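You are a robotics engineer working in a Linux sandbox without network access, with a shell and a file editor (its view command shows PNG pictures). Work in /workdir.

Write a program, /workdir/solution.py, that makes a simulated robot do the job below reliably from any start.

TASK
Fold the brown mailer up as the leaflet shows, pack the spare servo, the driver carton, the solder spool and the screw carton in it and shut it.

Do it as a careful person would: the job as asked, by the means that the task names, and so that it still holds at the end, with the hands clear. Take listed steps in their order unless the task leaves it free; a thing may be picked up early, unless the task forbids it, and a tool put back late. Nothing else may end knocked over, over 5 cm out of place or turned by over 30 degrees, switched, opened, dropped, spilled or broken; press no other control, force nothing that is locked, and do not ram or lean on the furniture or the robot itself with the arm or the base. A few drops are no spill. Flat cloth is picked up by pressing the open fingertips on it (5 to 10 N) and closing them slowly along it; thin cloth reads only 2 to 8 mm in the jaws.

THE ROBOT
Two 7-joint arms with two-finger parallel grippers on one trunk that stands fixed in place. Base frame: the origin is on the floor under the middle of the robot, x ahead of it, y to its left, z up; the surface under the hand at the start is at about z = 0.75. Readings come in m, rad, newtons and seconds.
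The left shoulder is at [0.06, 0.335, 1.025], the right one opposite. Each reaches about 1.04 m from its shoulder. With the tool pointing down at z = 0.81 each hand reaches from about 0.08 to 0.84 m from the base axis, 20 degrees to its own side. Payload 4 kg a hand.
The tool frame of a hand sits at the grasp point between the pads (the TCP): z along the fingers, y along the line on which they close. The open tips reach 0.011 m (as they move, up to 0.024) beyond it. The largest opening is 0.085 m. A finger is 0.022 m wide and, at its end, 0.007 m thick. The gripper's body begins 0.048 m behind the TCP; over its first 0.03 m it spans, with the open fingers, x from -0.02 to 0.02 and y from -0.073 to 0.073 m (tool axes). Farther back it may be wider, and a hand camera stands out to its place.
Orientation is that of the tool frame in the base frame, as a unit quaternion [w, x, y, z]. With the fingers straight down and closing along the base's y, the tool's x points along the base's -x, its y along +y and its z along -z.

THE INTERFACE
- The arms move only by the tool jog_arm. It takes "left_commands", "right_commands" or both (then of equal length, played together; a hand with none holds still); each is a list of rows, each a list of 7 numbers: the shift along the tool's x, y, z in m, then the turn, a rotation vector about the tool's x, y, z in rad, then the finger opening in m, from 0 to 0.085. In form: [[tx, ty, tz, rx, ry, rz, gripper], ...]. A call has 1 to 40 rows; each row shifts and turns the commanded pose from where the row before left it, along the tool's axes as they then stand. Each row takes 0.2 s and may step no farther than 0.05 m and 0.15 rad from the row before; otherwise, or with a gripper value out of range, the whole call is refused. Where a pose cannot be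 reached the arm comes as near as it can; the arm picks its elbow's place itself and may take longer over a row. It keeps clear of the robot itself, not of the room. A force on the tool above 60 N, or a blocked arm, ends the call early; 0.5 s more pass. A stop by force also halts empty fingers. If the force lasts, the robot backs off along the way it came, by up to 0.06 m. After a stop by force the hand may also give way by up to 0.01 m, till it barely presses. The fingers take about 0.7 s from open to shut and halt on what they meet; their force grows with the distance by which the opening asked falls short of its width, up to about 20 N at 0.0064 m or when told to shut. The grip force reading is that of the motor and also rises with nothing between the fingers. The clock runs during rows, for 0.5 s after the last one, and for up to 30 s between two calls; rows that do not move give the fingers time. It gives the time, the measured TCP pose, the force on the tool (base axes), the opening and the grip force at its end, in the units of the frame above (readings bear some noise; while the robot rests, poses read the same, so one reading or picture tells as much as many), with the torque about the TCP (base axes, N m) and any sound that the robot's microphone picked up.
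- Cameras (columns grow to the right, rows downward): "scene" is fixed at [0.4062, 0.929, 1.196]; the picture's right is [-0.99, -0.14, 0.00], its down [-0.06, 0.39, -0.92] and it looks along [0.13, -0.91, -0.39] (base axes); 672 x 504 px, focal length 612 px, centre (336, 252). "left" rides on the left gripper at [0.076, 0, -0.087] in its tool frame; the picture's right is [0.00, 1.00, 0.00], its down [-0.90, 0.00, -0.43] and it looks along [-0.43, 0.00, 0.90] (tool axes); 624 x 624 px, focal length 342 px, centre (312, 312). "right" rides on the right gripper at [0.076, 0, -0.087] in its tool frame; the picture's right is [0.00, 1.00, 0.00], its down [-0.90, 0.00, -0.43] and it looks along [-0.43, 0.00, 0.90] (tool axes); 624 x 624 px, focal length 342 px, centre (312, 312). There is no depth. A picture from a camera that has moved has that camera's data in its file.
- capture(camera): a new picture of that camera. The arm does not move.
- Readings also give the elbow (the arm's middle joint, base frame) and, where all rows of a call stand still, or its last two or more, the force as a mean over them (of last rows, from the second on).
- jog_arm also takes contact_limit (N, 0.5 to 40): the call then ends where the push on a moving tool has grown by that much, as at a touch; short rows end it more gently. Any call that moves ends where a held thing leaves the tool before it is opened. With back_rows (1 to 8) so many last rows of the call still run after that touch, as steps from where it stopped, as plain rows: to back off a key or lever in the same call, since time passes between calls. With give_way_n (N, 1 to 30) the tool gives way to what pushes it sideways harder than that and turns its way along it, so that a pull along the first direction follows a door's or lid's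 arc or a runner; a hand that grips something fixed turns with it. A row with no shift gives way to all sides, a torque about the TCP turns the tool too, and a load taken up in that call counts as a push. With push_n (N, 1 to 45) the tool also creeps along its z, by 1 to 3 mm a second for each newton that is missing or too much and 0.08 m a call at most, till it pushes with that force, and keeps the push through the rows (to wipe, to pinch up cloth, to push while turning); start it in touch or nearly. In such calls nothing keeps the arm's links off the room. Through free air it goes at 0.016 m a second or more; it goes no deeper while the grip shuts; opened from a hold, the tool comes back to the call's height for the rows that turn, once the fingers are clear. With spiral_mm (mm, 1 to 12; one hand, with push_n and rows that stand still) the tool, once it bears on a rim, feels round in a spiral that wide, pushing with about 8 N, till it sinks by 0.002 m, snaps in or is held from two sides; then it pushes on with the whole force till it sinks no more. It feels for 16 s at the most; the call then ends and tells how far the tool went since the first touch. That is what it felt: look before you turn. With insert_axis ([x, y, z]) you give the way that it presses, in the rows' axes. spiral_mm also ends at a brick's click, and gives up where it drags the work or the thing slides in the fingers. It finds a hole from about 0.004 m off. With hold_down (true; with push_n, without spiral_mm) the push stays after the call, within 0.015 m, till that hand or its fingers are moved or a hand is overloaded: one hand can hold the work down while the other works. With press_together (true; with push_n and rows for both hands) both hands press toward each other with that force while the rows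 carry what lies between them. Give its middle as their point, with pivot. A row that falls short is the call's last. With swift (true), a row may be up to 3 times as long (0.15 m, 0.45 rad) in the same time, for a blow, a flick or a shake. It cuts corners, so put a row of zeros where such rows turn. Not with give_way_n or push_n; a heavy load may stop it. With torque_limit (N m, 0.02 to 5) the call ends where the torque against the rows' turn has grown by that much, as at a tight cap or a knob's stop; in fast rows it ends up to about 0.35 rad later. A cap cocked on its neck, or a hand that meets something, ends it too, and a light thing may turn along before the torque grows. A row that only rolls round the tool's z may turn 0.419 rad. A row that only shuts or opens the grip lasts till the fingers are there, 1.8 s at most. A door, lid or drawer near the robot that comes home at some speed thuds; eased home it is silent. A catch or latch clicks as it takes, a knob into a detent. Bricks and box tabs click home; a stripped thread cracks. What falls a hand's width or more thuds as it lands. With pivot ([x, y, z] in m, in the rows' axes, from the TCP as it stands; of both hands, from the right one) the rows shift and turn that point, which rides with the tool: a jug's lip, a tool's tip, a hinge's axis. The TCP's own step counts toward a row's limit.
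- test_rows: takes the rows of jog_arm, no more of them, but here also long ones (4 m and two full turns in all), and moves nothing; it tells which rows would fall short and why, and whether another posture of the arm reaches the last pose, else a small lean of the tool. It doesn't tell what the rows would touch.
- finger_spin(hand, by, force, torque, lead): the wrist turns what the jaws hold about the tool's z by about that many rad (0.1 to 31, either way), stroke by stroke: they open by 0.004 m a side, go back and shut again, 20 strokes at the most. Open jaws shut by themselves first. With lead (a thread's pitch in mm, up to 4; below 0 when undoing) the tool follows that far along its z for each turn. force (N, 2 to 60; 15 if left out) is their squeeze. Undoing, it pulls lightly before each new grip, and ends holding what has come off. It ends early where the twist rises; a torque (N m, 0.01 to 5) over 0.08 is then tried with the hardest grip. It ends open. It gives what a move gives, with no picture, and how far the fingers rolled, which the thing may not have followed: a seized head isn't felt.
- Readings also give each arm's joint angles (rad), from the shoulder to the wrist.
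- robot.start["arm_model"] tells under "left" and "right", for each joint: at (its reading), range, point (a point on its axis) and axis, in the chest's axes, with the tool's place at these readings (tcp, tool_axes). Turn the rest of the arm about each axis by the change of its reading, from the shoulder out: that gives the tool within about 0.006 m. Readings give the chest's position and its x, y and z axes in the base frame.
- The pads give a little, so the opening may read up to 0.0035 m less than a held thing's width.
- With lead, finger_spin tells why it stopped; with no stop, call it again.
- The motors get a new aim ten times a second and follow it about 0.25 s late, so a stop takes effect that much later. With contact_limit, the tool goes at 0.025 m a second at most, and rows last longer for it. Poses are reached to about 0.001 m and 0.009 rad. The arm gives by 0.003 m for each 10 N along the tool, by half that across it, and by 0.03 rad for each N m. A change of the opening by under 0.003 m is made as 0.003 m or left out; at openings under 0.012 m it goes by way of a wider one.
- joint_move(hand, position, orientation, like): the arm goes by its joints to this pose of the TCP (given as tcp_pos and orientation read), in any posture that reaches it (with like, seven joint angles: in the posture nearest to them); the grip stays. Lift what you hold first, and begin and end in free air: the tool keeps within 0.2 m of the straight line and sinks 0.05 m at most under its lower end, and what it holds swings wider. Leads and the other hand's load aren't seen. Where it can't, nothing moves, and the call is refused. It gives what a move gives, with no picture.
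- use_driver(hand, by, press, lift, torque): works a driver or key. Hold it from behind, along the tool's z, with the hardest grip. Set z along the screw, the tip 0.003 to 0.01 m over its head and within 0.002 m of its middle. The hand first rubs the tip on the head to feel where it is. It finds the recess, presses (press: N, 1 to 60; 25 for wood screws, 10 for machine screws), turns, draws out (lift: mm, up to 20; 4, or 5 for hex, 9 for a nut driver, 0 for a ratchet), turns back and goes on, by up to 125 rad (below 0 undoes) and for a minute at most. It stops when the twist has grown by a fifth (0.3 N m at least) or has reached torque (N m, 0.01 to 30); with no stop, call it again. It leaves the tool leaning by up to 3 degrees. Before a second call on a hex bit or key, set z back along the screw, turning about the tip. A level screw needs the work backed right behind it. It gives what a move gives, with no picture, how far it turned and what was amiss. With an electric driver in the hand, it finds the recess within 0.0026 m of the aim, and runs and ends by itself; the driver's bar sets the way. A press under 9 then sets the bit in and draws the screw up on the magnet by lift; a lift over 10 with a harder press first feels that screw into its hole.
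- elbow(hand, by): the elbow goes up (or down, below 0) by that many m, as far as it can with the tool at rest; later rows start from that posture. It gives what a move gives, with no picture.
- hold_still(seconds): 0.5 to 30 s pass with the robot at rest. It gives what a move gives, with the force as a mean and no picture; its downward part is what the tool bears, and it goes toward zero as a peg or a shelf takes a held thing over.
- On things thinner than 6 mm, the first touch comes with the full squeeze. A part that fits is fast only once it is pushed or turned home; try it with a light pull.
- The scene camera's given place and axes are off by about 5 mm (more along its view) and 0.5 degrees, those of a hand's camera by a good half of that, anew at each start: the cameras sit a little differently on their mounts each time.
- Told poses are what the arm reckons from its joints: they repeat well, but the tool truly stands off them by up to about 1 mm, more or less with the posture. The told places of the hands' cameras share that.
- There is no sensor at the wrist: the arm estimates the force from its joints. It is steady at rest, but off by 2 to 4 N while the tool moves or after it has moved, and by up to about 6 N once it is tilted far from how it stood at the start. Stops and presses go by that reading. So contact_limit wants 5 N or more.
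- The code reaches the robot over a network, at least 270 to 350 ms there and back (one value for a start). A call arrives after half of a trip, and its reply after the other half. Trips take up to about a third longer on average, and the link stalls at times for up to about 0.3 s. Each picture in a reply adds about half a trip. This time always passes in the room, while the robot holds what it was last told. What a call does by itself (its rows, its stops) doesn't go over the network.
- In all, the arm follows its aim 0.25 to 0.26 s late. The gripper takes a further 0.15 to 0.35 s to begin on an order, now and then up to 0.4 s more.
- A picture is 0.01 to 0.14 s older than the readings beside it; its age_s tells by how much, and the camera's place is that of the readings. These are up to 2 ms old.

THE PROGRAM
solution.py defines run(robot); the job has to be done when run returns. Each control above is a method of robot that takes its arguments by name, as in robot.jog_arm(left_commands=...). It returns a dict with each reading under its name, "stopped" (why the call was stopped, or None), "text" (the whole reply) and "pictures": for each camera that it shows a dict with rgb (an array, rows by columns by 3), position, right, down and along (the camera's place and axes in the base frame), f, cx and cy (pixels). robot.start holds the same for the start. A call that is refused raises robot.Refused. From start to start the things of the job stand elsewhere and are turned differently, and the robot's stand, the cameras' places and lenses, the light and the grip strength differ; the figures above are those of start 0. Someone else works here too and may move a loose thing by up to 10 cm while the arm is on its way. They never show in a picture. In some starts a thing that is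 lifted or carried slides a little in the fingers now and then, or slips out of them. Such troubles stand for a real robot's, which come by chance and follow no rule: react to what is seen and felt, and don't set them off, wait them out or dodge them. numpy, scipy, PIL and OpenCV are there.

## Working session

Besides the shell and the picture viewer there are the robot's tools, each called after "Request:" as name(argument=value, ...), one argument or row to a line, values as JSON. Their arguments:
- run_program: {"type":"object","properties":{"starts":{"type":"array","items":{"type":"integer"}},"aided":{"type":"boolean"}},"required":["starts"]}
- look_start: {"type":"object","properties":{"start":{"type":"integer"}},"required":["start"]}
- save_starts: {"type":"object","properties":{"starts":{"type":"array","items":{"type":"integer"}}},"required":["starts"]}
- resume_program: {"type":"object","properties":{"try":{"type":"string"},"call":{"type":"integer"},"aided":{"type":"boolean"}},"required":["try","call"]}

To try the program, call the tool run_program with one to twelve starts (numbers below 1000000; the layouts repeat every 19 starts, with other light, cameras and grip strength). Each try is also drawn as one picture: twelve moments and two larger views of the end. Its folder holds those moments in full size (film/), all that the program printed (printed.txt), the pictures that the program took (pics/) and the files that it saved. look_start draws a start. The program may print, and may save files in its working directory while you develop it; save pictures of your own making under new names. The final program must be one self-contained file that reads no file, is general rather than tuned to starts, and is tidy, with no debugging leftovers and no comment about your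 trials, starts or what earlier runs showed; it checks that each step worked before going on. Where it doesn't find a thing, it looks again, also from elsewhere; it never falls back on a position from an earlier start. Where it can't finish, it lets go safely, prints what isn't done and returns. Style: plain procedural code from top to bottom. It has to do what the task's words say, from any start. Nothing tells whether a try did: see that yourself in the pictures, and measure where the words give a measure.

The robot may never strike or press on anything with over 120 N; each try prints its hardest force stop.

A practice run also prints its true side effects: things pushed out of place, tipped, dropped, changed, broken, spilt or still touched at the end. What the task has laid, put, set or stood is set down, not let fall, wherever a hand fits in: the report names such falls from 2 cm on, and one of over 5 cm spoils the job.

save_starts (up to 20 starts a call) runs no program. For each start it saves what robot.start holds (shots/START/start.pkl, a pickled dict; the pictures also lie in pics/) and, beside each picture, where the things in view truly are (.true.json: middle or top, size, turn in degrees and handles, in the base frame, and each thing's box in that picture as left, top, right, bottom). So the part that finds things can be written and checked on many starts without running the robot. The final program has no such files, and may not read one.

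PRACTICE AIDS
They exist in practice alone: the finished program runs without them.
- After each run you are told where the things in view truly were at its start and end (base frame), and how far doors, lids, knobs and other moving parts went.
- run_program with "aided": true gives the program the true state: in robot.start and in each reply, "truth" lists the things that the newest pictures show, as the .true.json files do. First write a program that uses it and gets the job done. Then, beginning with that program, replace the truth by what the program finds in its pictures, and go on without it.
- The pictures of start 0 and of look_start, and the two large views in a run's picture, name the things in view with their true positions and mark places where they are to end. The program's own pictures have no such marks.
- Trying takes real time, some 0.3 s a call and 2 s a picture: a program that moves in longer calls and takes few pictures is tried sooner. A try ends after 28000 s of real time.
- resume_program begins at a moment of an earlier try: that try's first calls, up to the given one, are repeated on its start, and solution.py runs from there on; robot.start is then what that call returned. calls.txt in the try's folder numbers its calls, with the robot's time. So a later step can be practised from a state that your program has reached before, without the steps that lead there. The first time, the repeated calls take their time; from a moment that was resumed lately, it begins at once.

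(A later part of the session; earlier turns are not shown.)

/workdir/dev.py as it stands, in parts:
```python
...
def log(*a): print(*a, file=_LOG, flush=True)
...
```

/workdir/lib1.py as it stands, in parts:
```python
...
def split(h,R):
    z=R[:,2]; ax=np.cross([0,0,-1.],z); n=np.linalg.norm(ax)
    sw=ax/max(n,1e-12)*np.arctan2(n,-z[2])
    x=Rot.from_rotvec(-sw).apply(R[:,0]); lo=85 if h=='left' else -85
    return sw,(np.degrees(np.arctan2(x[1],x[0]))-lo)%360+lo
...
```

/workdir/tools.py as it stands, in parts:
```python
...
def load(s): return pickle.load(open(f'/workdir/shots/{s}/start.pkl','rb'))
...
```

```bash
cd /workdir && cat runs/049_start7/log.txt | cut -c1-260
```

```text
#3 lift_flap() call 51 t=116
  press right [ 1.3 -0.1 14.9] [ -0.9 -10.5   6.4]
  kinked [ -0.4 219.5  34.7] F[ 0.5  2.7 -0.6] [ -2.4 -18.4   6.1] F[-1.4 -8.  14.5]
   !!64 stopped in row 3 (right hand): LTT
 look@68 q[0.7, 0.7, 0.7] (317,191,-88) TF~48 LID~1 err 1.3,-0.2,-0.0 | FW=84 TF=48
#4 raise_back_wall() call 68 t=153
  press right [ 1.6 -0.9 25.4] [167.4  -0.5   7.8]
#5 fold_back_wall() call 78 t=183
   !!85 stopped in row 3 (right hand): LTT
 look@88 q[0.59, 0.59, 0.59] (314,191,-87) BW~91 FW~82 err 1.1,-0.8,-0.3 | 
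#6 take_hold(1); fold_ears(1); let_go(1) call 88 t=216
 look@91 q[0.56, 0.56, 0.56] (315,190,-87) FW~81 err 2.0,-0.6,-0.4 | FW=80 LBE=-23 TF=6
   !!92 left hand out of reach, approached as far as the arm can: row 2 (row 2: joint 4 at its end (1 is at the shoulder); short by 0.01 m and 0.0 rad)
   !!93 left hand out of reach, approached as far as the arm can: row 1 (row 1: joint 4 at its end (1 is at the shoulder); short by 0.011 m and 0.0 rad)
   !!94 left hand out of reach, approached as far as the arm can: row 1 (row 1: joint 4 at its end (1 is at the shoulder); short by 0.011 m and 0.0 rad)
   !!95 left hand out of reach, approached as far as the arm can: row 1 (row 1: joint 4 at its end (1 is at the shoulder); short by 0.01 m and 0.0 rad)
   !!96 left hand out of reach, approached as far as the arm can: row 1 (row 1: joint 4 at its end (1 is at the shoulder); short by 0.009 m and 0.0 rad)
   !!97 left hand out of reach, approached as far as the arm can: row 1 (row 1: joint 4 at its end (1 is at the shoulder); short by 0.018 m and 0.017 rad)
   !!98 left hand out of reach, approached as far as the arm can: row 1 (row 1: joint 4 at its end (1 is at the shoulder); short by 0.014 m and 0.0 rad)
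   !!99 left hand out of reach, approached as far as the arm can: row 1 (row 1: joint 4 at its end (1 is at the shoulder); short by 0.013 m and 0.0 rad)
   !!100 left hand out of reach, approached as far as the arm can: row 1 (row 1: joint 4 at its end (1 is at the shoulder); short by 0.013 m and 0.0 rad)
   !!101 left hand out of reach, approached as far as the arm can: row 1 (row 1: joint 4 at its end (1 is at the shoulder); short by 0.012 m and 0.0 rad)
   !!102 left hand out of reach, approached as far as the arm can: row 1 (row 1: joint 4 at its end (1 is at the shoulder); short by 0.01 m and 0.0 rad)
   !!103 left hand out of reach, approached as far as the arm can: row 1 (row 1: joint 4 at its end (1 is at the shoulder); short by 0.01 m and 0.0 rad)
   !!104 left hand out of reach, approached as far as the arm can: row 1 (row 1: joint 4 at its end (1 is at the shoulder); short by 0.009 m and 0.017 rad)
   !!105 left hand out of reach, approached as far as the arm can: row 1 (row 1: joint 4 at its end (1 is at the shoulder); short by 0.018 m and 0.017 rad)
   !!106 left hand out of reach, approached as far as the arm can: row 1 (row 1: joint 4 at its end (1 is at the shoulder); short by 0.015 m and 0.017 rad)
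   !!107 left hand out of reach, approached as far as the arm can: row 1 (row 1: joint 4 at its end (1 is at the shoulder); short by 0.013 m and 0.017 rad)
   !!108 left hand out of reach, approached as far as the arm can: row 1 (row 1: joint 4 at its end (1 is at the shoulder); short by 0.013 m and 0.017 rad)
   !!109 left hand out of reach, approached as far as the arm can: row 1 (row 1: joint 4 at its end (1 is at the shoulder); short by 0.012 m and 0.017 rad)
   !!110 left hand out of reach, approached as far as the arm can: row 1 (row 1: joint 4 at its end (1 is at the shoulder); short by 0.012 m and 0.017 rad)
   !!111 left hand out of reach, approached as far as the arm can: row 1 (row 1: joint 4 at its end (1 is at the shoulder); short by 0.012 m and 0.017 rad)
   !!112 left hand out of reach, approached as far as the arm can: row 1 (row 1: joint 4 at its end (1 is at the shoulder); short by 0.011 m and 0.017 rad)
   !!113 left hand out of reach, approached as far as the arm can: row 1 (row 1: joint 4 at its end (1 is at the shoulder); short by 0.011 m and 0.017 rad)
   !!114 left hand out of reach, approached as far as the arm can: row 1 (row 1: joint 4 at its end (1 is at the shoulder); short by 0.01 m and 0.017 rad)
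   !!115 left hand out of reach, approached as far as the arm can: row 1 (row 1: joint 4 at its end (1 is at the shoulder); short by 0.01 m and 0.017 rad)
   !!116 left hand out of reach, approached as far as the arm can: row 1 (row 1: joint 4 at its end (1 is at the shoulder); short by 0.01 m and 0.017 rad)
   !!117 left hand out of reach, approached as far as the arm can: row 1 (row 1: joint 4 at its end (1 is at the shoulder); short by 0.01 m and 0.017 rad)
   !!118 left hand out of reach, approached as far as the arm can: row 1 (row 1: joint 4 at its end (1 is at the shoulder); short by 0.01 m and 0.017 rad)
   !!119 left hand out of reach, approached as far as the arm can: row 1 (row 1: joint 4 at its end (1 is at the shoulder); short by 0.019 m and 0.035 rad)
   !!120 left hand out of reach, approached as far as the arm can: row 1 (row 1: joint 4 at its end (1 is at the shoulder); short by 0.015 m and 0.017 rad)
   !!121 left hand out of reach, approached as far as the arm can: row 1 (row 1: joint 4 at its end (1 is at the shoulder); short by 0.014 m and 0.017 rad)
   !!122 left hand out of reach, approached as far as the arm can: row 1 (row 1: joint 4 at its end (1 is at the shoulder); short by 0.014 m and 0.017 rad)
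   !!123 left hand out of reach, approached as far as the arm can: row 1 (row 1: joint 4 at its end (1 is at the shoulder); short by 0.013 m and 0.017 rad)
   !!124 left hand out of reach, approached as far as the arm can: row 1 (row 1: joint 4 at its end (1 is at the shoulder); short by 0.013 m and 0.017 rad)
   !!125 left hand out of reach, approached as far as the arm can: row 1 (row 1: joint 4 at its end (1 is at the shoulder); short by 0.012 m and 0.017 rad)
   !!126 left hand out of reach, approached as far as the arm can: row 1 (row 1: joint 4 at its end (1 is at the shoulder); short by 0.012 m and 0.017 rad)
   !!127 left hand out of reach, approached as far as the arm can: row 1 (row 1: joint 4 at its end (1 is at the shoulder); short by 0.012 m and 0.017 rad)
   !!128 left hand out of reach, approached as far as the arm can: row 1 (row 1: joint 4 at its end (1 is at the shoulder); short by 0.011 m and 0.017 rad)
   !!129 left hand out of reach, approached as far as the arm can: row 1 (row 1: joint 4 at its end (1 is at the shoulder); short by 0.011 m and 0.017 rad)
   !!130 left hand out of reach, approached as far as the arm can: row 1 (row 1: joint 4 at its end (1 is at the shoulder); short by 0.011 m and 0.017 rad)
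   !!131 left hand out of reach, approached as far as the arm can: row 1 (row 1: joint 4 at its end (1 is at the shoulder); short by 0.011 m and 0.017 rad)
   !!132 left hand out of reach, approached as far as the arm can: row 1 (row 1: joint 4 at its end (1 is at the shoulder); short by 0.01 m and 0.017 rad)
   !!133 left hand out of reach, approached as far as the arm can: row 1 (row 1: joint 4 at its end (1 is at the shoulder); short by 0.01 m and 0.017 rad)
   !!134 left hand out of reach, approached as far as the arm can: row 1 (row 1: joint 4 at its end (1 is at the shoulder); short by 0.01 m and 0.017 rad)
   !!135 left hand out of reach, approached as far as the arm can: row 1 (row 1: joint 4 at its end (1 is at the shoulder); short by 0.01 m and 0.017 rad)
   !!136 left hand out of reach, approached as far as the arm can: row 1 (row 1: joint 4 at its end (1 is at the shoulder); short by 0.02 m and 0.052 rad)
   !!137 left hand out of reach, approached as far as the arm can: row 1 (row 1: joint 4 at its end (1 is at the shoulder); short by 0.015 m and 0.035 rad)
   !!138 left hand out of reach, approached as far as the arm can: row 1 (row 1: joint 4 at its end (1 is at the shoulder); short by 0.014 m and 0.017 rad)
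   !!139 left hand out of reach, approached as far as the arm can: row 1 (row 1: joint 4 at its end (1 is at the shoulder); short by 0.014 m and 0.017 rad)
   !!140 left hand out of reach, approached as far as the arm can: row 1 (row 1: joint 4 at its end (1 is at the shoulder); short by 0.013 m and 0.035 rad)
   !!141 left hand out of reach, approached as far as the arm can: row 1 (row 1: joint 4 at its end (1 is at the shoulder); short by 0.013 m and 0.017 rad)
   !!142 left hand out of reach, approached as far as the arm can: row 1 (row 1: joint 4 at its end (1 is at the shoulder); short by 0.013 m and 0.035 rad)
   !!143 left hand out of reach, approached as far as the arm can: row 1 (row 1: joint 4 at its end (1 is at the shoulder); short by 0.012 m and 0.017 rad)
   !!144 left hand out of reach, approached as far as the arm can: row 1 (row 1: joint 4 at its end (1 is at the shoulder); short by 0.012 m and 0.017 rad)
   !!145 left hand out of reach, approached as far as the arm can: row 1 (row 1: joint 4 at its end (1 is at the shoulder); short by 0.012 m and 0.017 rad)
   !!146 left hand out of reach, approached as far as the arm can: row 1 (row 1: joint 4 at its end (1 is at the shoulder); short by 0.011 m and 0.017 rad)
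   !!147 left hand out of reach, approached as far as the arm can: row 1 (row 1: joint 4 at its end (1 is at the shoulder); short by 0.011 m and 0.017 rad)
   !!148 left hand out of reach, approached as far as the arm can: row 1 (row 1: joint 4 at its end (1 is at the shoulder); short by 0.011 m and 0.017 rad)
   !!149 left hand out of reach, approached as far as the arm can: row 1 (row 1: joint 4 at its end (1 is at the shoulder); short by 0.011 m and 0.035 rad)
   !!150 left hand out of reach, approached as far as the arm can: row 1 (row 1: joint 4 at its end (1 is at the shoulder); short by 0.01 m and 0.017 rad)
   !!151 left hand out of reach, approached as far as the arm can: row 1 (row 1: joint 4 at its end (1 is at the shoulder); short by 0.01 m and 0.035 rad)
   !!152 left hand out of reach, approached as far as the arm can: row 1 (row 1: joint 4 at its end (1 is at the shoulder); short by 0.01 m and 0.017 rad)
   !!153 left hand out of reach, approached as far as the arm can: row 1 (row 1: joint 4 at its end (1 is at the shoulder); short by 0.01 m and 0.017 rad)
   !!154 left hand out of reach, approached as far as the arm can: row 1 (row 1: joint 4 at its end (1 is at the shoulder); short by 0.01 m and 0.017 rad)
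   !!155 left hand out of reach, approached as far as the arm can: row 1 (row 1: joint 4 at its end (1 is at the shoulder); short by 0.01 m and 0.017 rad)
   !!156 left hand out of reach, approached as far as the arm can: row 1 (row 1: joint 4 at its end (1 is at the shoulder); short by 0.019 m and 0.052 rad)
   !!157 left hand out of reach, approached as far as the arm can: row 1 (row 1: joint 4 at its end (1 is at the shoulder); short by 0.014 m and 0.035 rad)
   !!158 left hand out of reach, approached as far as the arm can: row 1 (row 1: joint 4 at its end (1 is at the shoulder); short by 0.014 m and 0.017 rad)
   !!159 left hand out of reach, approached as far as the arm can: row 1 (row 1: joint 4 at its end (1 is at the shoulder); short by 0.013 m and 0.035 rad)
   !!160 left hand out of reach, approached as far as the arm can: row 1 (row 1: joint 4 at its end (1 is at the shoulder); short by 0.013 m and 0.035 rad)
   !!161 left hand out of reach, approached as far as the arm can: row 1 (row 1: joint 4 at its end (1 is at the shoulder); short by 0.013 m and 0.035 rad)
   !!162 left hand out of reach, approached as far as the arm can: row 1 (row 1: joint 4 at its end (1 is at the shoulder); short by 0.012 m and 0.035 rad)
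   !!163 left hand out of reach, approached as far as the arm can: row 1 (row 1: joint 4 at its end (1 is at the shoulder); short by 0.012 m and 0.035 rad)
   !!164 left hand out of reach, approached as far as the arm can: row 1 (row 1: joint 4 at its end (1 is at the shoulder); short by 0.012 m and 0.035 rad)
   !!165 left hand out of reach, approached as far as the arm can: row 1 (row 1: joint 4 at its end (1 is at the shoulder); short by 0.011 m and 0.035 rad)
   !!166 left hand out of reach, approached as far as the arm can: row 1 (row 1: joint 4 at its end (1 is at the shoulder); short by 0.011 m and 0.035 rad)
   !!167 left hand out of reach, approached as far as the arm can: row 1 (row 1: joint 4 at its end (1 is at the shoulder); short by 0.011 m and 0.035 rad)
   !!168 left hand out of reach, approached as far as the arm can: row 1 (row 1: joint 4 at its end (1 is at the shoulder); short by 0.011 m and 0.035 rad)
   !!169 left hand out of reach, approached as far as the arm can: row 1 (row 1: joint 4 at its end (1 is at the shoulder); short by 0.011 m and 0.035 rad)
   !!170 left hand out of reach, approached as far as the arm can: row 1 (row 1: joint 4 at its end (1 is at the shoulder); short by 0.011 m and 0.035 rad)
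   !!171 left hand out of reach, approached as far as the arm can: row 1 (row 1: joint 4 at its end (1 is at the shoulder); short by 0.01 m and 0.035 rad)
   !!172 left hand out of reach, approached as far as the arm can: row 1 (row 1: joint 4 at its end (1 is at the shoulder); short by 0.01 m and 0.035 rad)
   !!173 left hand out of reach, approached as far as the arm can: row 1 (row 1: joint 4 at its end (1 is at the shoulder); short by 0.01 m and 0.035 rad)
   !!174 left hand out of reach, approached as far as the arm can: row 1 (row 1: joint 4 at its end (1 is at the shoulder); short by 0.01 m and 0.035 rad)
   !!175 left hand out of reach, approached as far as the arm can: row 1 (row 1: joint 4 at its end (1 is at the shoulder); short by 0.01 m and 0.035 rad)
   !!176 left hand out of reach, approached as far as the arm can: row 1 (row 1: joint 4 at its end (1 is at the shoulder); short by 0.01 m and 0.035 rad)
   !!177 left hand out of reach, approached as far as the arm can: row 1 (row 1: joint 4 at its end (1 is at the shoulder); short by 0.02 m and 0.052 rad)
   !!178 left hand out of reach, approached as far as the arm can: row 1 (row 1: joint 4 at its end (1 is at the shoulder); short by 0.012 m and 0.035 rad)
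   !!179 left hand out of reach, approached as far as the arm can: row 1 (row 1: joint 4 at its end (1 is at the shoulder); short by 0.011 m and 0.035 rad)
   !!180 left hand out of reach, approached as far as the arm can: row 1 (row 1: joint 4 at its end (1 is at the shoulder); short by 0.011 m and 0.035 rad)
   !!181 left hand out of reach, approached as far as the arm can: row 1 (row 1: joint 4 at its end (1 is at the shoulder); short by 0.011 m and 0.035 rad)
   !!182 left hand out of reach, approached as far as the arm can: row 1 (row 1: joint 4 at its end (1 is at the shoulder); short by 0.011 m and 0.035 rad)
   !!183 left hand out of reach, approached as far as the arm can: row 1 (row 1: joint 4 at its end (1 is at the shoulder); short by 0.01 m and 0.035 rad)
   !!184 left hand out of reach, approached as far as the arm can: row 1 (row 1: joint 4 at its end (1 is at the shoulder); short by 0.01 m and 0.035 rad)
   !!185 left hand out of reach, approached as far as the arm can: row 1 (row 1: joint 4 at its end (1 is at the shoulder); short by 0.011 m and 0.035 rad)
   !!186 left hand out of reach, approached as far as the arm can: row 1 (row 1: joint 4 at its end (1 is at the shoulder); short by 0.01 m and 0.035 rad)
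   !!187 left hand out of reach, approached as far as the arm can: row 1 (row 1: joint 4 at its end (1 is at the shoulder); short by 0.01 m and 0.035 rad)
   !!188 left hand out of reach, approached as far as the arm can: row 1 (row 1: joint 4 at its end (1 is at the shoulder); short by 0.01 m and 0.035 rad)
   !!189 left hand out of reach, approached as far as the arm can: row 1 (row 1: joint 4 at its end (1 is at the shoulder); short by 0.01 m and 0.035 rad)
   !!190 left hand out of reach, approached as far as the arm can: row 1 (row 1: joint 4 at its end (1 is at the shoulder); short by 0.01 m and 0.035 rad)
   !!191 left hand out of reach, approached as far as the arm can: row 1 (row 1: joint 4 at its end (1 is at the shoulder); short by 0.01 m and 0.035 rad)
   !!192 left hand out of reach, approached as far as the arm can: row 1 (row 1: joint 4 at its end (1 is at the shoulder); short by 0.02 m and 0.07 rad)
   !!193 left hand out of reach, approached as far as the arm can: row 1 (row 1: joint 4 at its end (1 is at the shoulder); short by 0.019 m and 0.052 rad)
   !!194 left hand out of reach, approached as far as the arm can: row 1 (row 1: joint 4 at its end (1 is at the shoulder); short by 0.019 m and 0.07 rad)
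   !!195 left hand out of reach, approached as far as the arm can: row 1 (row 1: joint 4 at its end (1 is at the shoulder); short by 0.018 m and 0.07 rad)
   !!196 left hand out of reach, approached as far as the arm can: row 1 (row 1: joint 4 at its end (1 is at the shoulder); short by 0.018 m and 0.052 rad)
   !!197 left hand out of reach, approached as far as the arm can: row 1 (row 1: joint 4 at its end (1 is at the shoulder); short by 0.018 m and 0.052 rad)
   !!198 left hand out of reach, approached as far as the arm can: row 1 (row 1: joint 4 at its end (1 is at the shoulder); short by 0.018 m and 0.052 rad)
   !!199 left hand out of reach, approached as far as the arm can: row 1 (row 1: joint 4 at its end (1 is at the shoulder); short by 0.01 m and 0.052 rad)
   !!200 left hand out of reach, approached as far as the arm can: row 1 (row 1: joint 4 at its end (1 is at the shoulder); short by 0.011 m and 0.052 rad)
 look@203 q[0.57, 0.58, 0.58] (379,243,-90)  err 1.9,0.9,-0.6 | BW=87 FW=90
   !!206 the right upper arm leant on something, up to 62 N | stopped in row 10 (right hand): the arm was blocked (upper arm on something outside)
FAIL 206 a move was stopped: stopped in row 10 (right hand): the arm was blocked (upper arm on something outside); the commanded pose is now the measured one
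 peek fail err -0.1,-1.1,-0.6 | RBE=-23 RFE=33 l:[-20.  -52.2  16.1] F[ 0.   0.9 -0.3] g3.1 r:[141.3  75.8  24.8] F[-0.5  0.4 -0.3] g0.0
```

View /workdir/runs/049_start7/film.png

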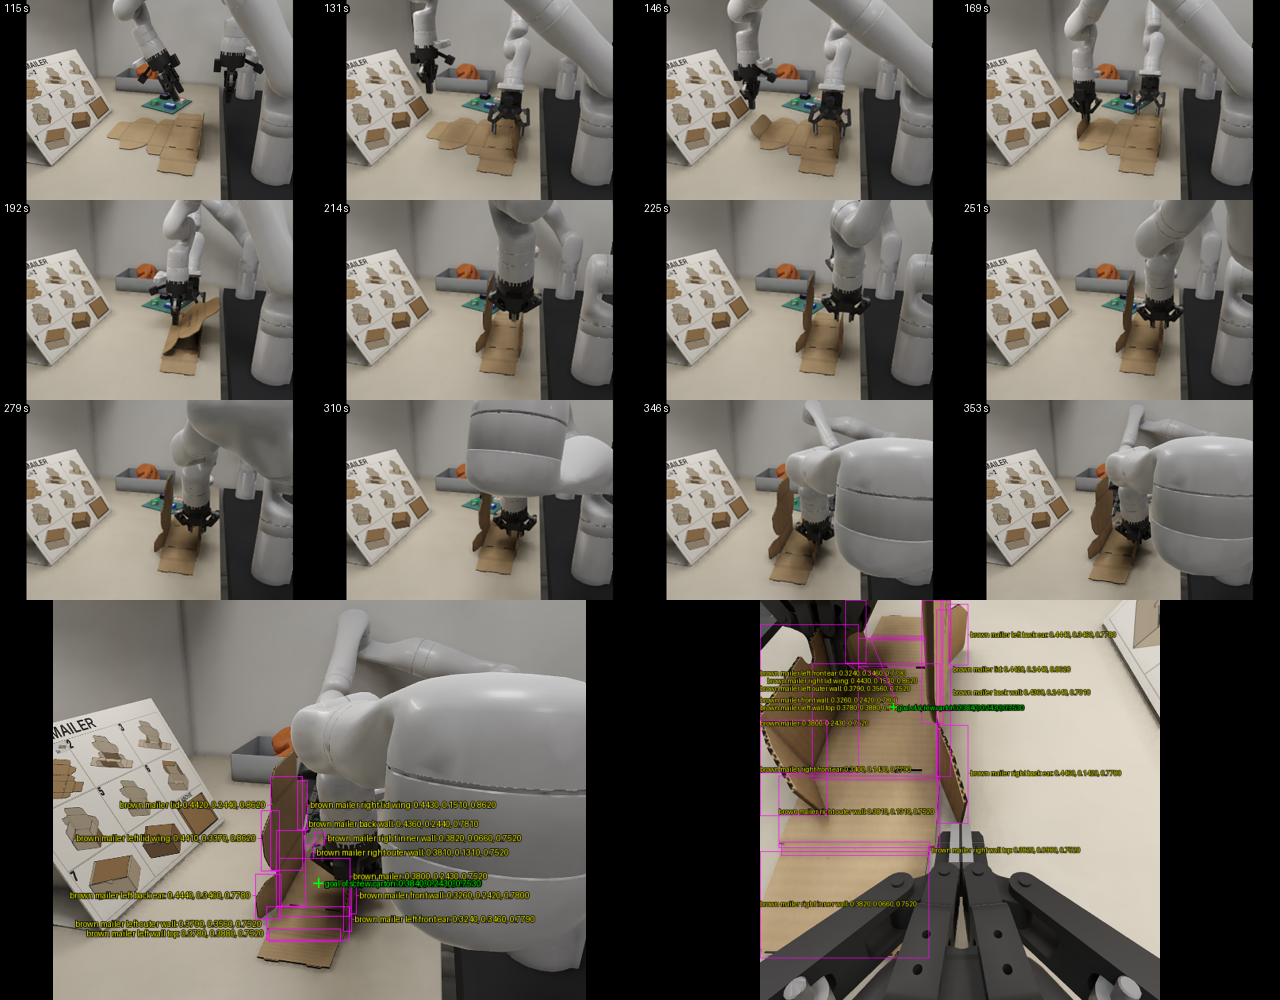

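```bash
cd /workdir && cat > lg.py <<'E'
import sys,glob,re
for d in sorted(glob.glob(f'runs/{sys.argv[1]}*'),key=lambda s:int(s.split('start')[-1])):
    print('==',d); last=None;n=0
    try: L=open(d+'/log.txt').read().split('\n')
    except: print('no log'); continue
    if len(sys.argv)>2:
        k=[i for i,l in enumerate(L) if l.startswith(f'#{sys.argv[2]} ')]; L=L[k[0]:] if k else L[-4:]
    for l in L:
        l=l.replace(' hand out of reach, approached as far as the arm can','-OOR').replace(' (1 is at the shoulder)','').replace('; the commanded pose is now the measured one','')
        key=re.sub(r'[\d.]+','',l) if l.startswith('   ') else None
        if key and key==last: n+=1; continue
        if n: print(f'      (+{n} alike)')
        n=0; last=key
        if l: print(l[:230])
E
ls runs/049_start7/pics | tail -4; cat shots/7/pics/*scene*.true.json | python3 -c "
import json,sys
d=json.load(sys.stdin)
for t in (d if isinstance(d,list) else d.get('things',d)): 
    if not t['name'].startswith('brown'): print({k:t[k] for k in t if k in('name','centre','size','yaw')})"
```

```text
247_left.json
247_left.png
248_right.json
248_right.png
{'name': 'spare servo', 'centre': [0.457, -0.166, 0.766], 'size': [0.054, 0.036, 0.02], 'yaw': 160.0}
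{'name': 'driver carton', 'centre': [0.378, -0.136, 0.764], 'size': [0.05, 0.036, 0.017], 'yaw': 160.0}
{'name': 'solder spool', 'centre': [0.488, -0.081, 0.765], 'size': [0.04, 0.04, 0.018], 'yaw': 160.0}
{'name': 'screw carton', 'centre': [0.409, -0.052, 0.764], 'size': [0.048, 0.032, 0.017], 'yaw': 160.0}
{'name': 'picking board', 'centre': [0.433, -0.109, 0.753], 'size': [0.17, 0.19, 0.006], 'yaw': 160.0}
{'name': 'mailer leaflet', 'centre': [0.75, 0.238, 0.883], 'size': [0.42, 0.193, 0.265], 'yaw': -90.0}
```

View /workdir/runs/049_start7/film/11_353s.png

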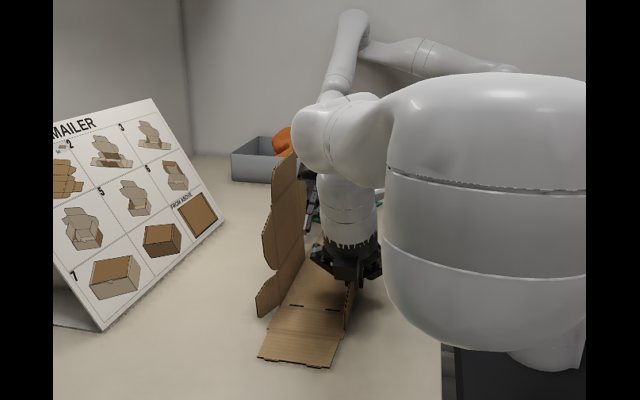

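```bash
cd /workdir && python3 - <<'E'
from PIL import Image
import glob
fs=['shots/7/pics/000_scene.png','shots/18/pics/000_scene.png','shots/16/pics/000_scene.png']+sorted(glob.glob('runs/049_start7/pics/*scene.png'))[-1:]
print(fs)
W=Image.new('RGB',(1344,1008))
for i,f in enumerate(fs): W.paste(Image.open(f).convert('RGB'),(672*(i%2),504*(i//2)))
W.save('v/a.png')
E
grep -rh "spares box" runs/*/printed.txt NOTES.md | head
```

```text
['shots/7/pics/000_scene.png', 'shots/18/pics/000_scene.png', 'shots/16/pics/000_scene.png', 'runs/049_start7/pics/246_scene.png']
```

View /workdir/v/a.png

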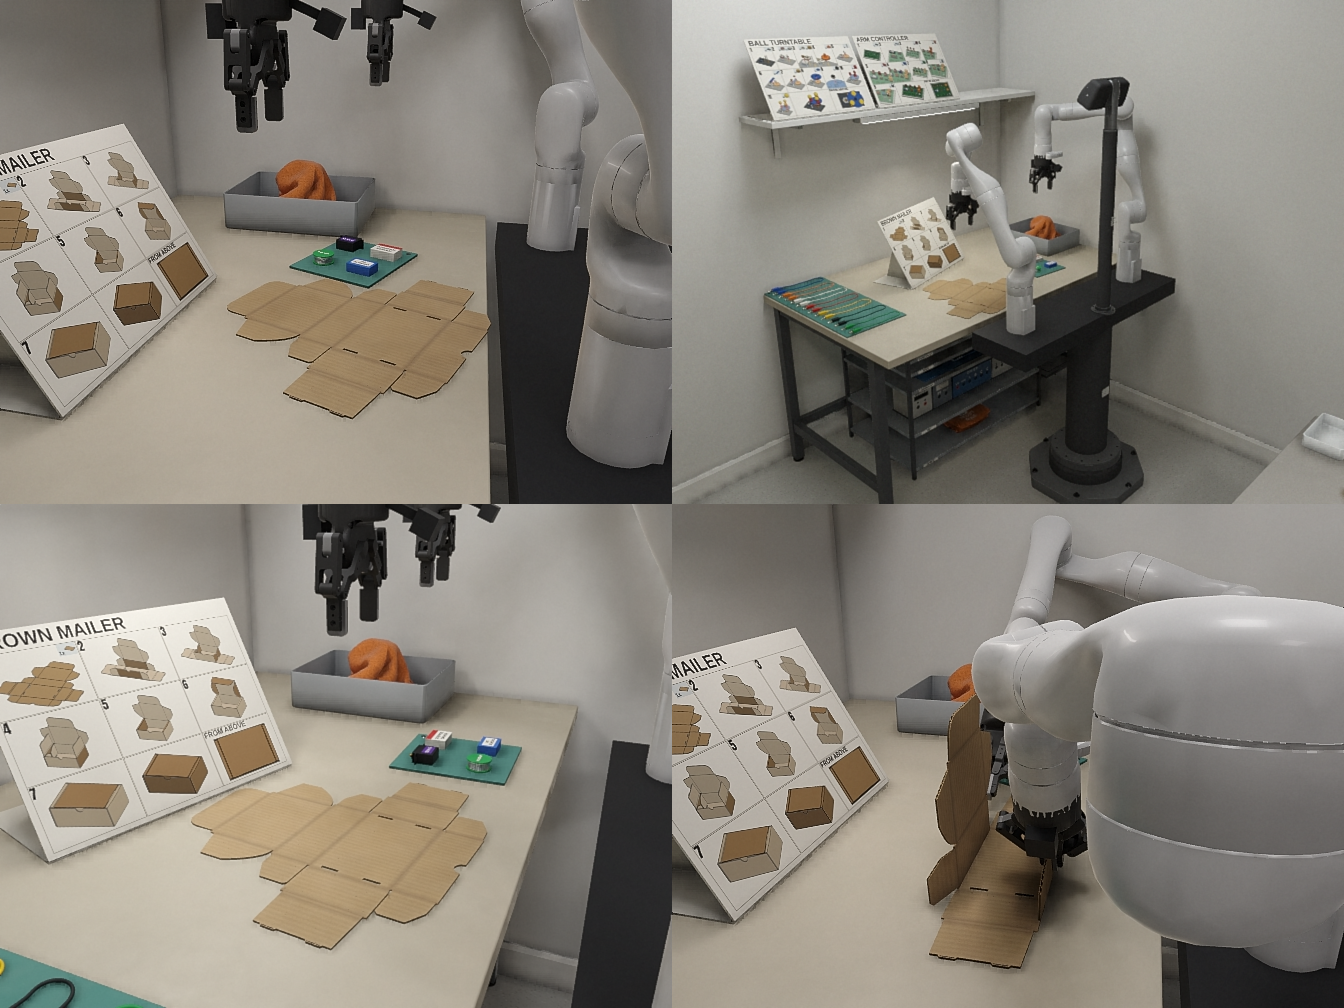

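```bash
cd /workdir && python3 - <<'E'
import pickle,numpy as np,cv2
ims=[]
for s in (0,1,2,3,4,5,6,7,8,9,10,11,12,13,14,15,16,17):
    d=pickle.load(open(f'shots/{s}/start.pkl','rb')); c=d['pictures']['scene']
    xs=np.arange(1000,0,-5.); ys=np.arange(0,-900,-5.)
    G=np.stack(np.meshgrid(xs,ys,[750.],indexing='ij'),-1)[:,:,0]/1000-c['position']
    Z=G@c['along']; U=np.float32(c['cx']+c['f']*(G@c['right'])/Z); V=np.float32(c['cy']+c['f']*(G@c['down'])/Z)
    im=cv2.remap(c['rgb'],U,V,1).copy()
    for y in (400,500,600,700): cv2.line(im,(y//5,190),(y//5,200),(255,0,0),1)
    cv2.putText(im,str(s),(2,14),0,.5,(255,0,0),1); ims.append(im)
cv2.imwrite('v/a.png',np.vstack([np.hstack(ims[i:i+6]) for i in (0,6,12)])[...,::-1])
E
```

```text
(no output)
```

View /workdir/v/a.png

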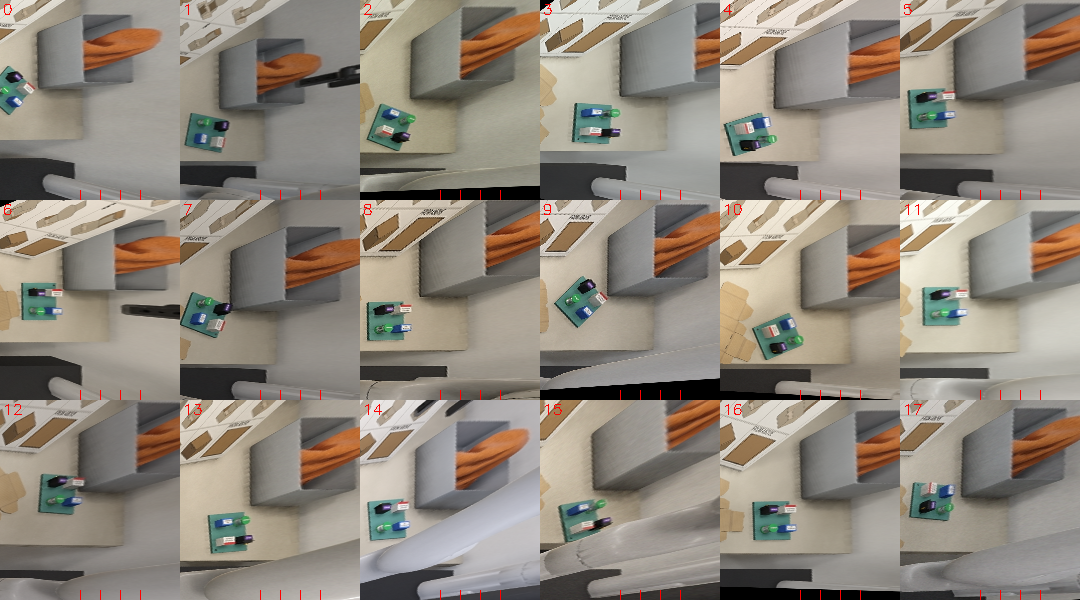

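```bash
cd /workdir && python3 - <<'E'
from PIL import Image
import glob
fs=['shots/0/pics/000_scene.png','shots/1/pics/000_scene.png']+[sorted(glob.glob(f'runs/041_start{s}/pics/*right.png'))[1] for s in (0,7)]
print(fs)
W=Image.new('RGB',(1344,1128))
for i,f in enumerate(fs): W.paste(Image.open(f).convert('RGB'),(672*(i%2),504*(i//2)))
W.save('v/a.png')
E
```

```text
['shots/0/pics/000_scene.png', 'shots/1/pics/000_scene.png', 'runs/041_start0/pics/005_right.png', 'runs/041_start7/pics/004_right.png']
```

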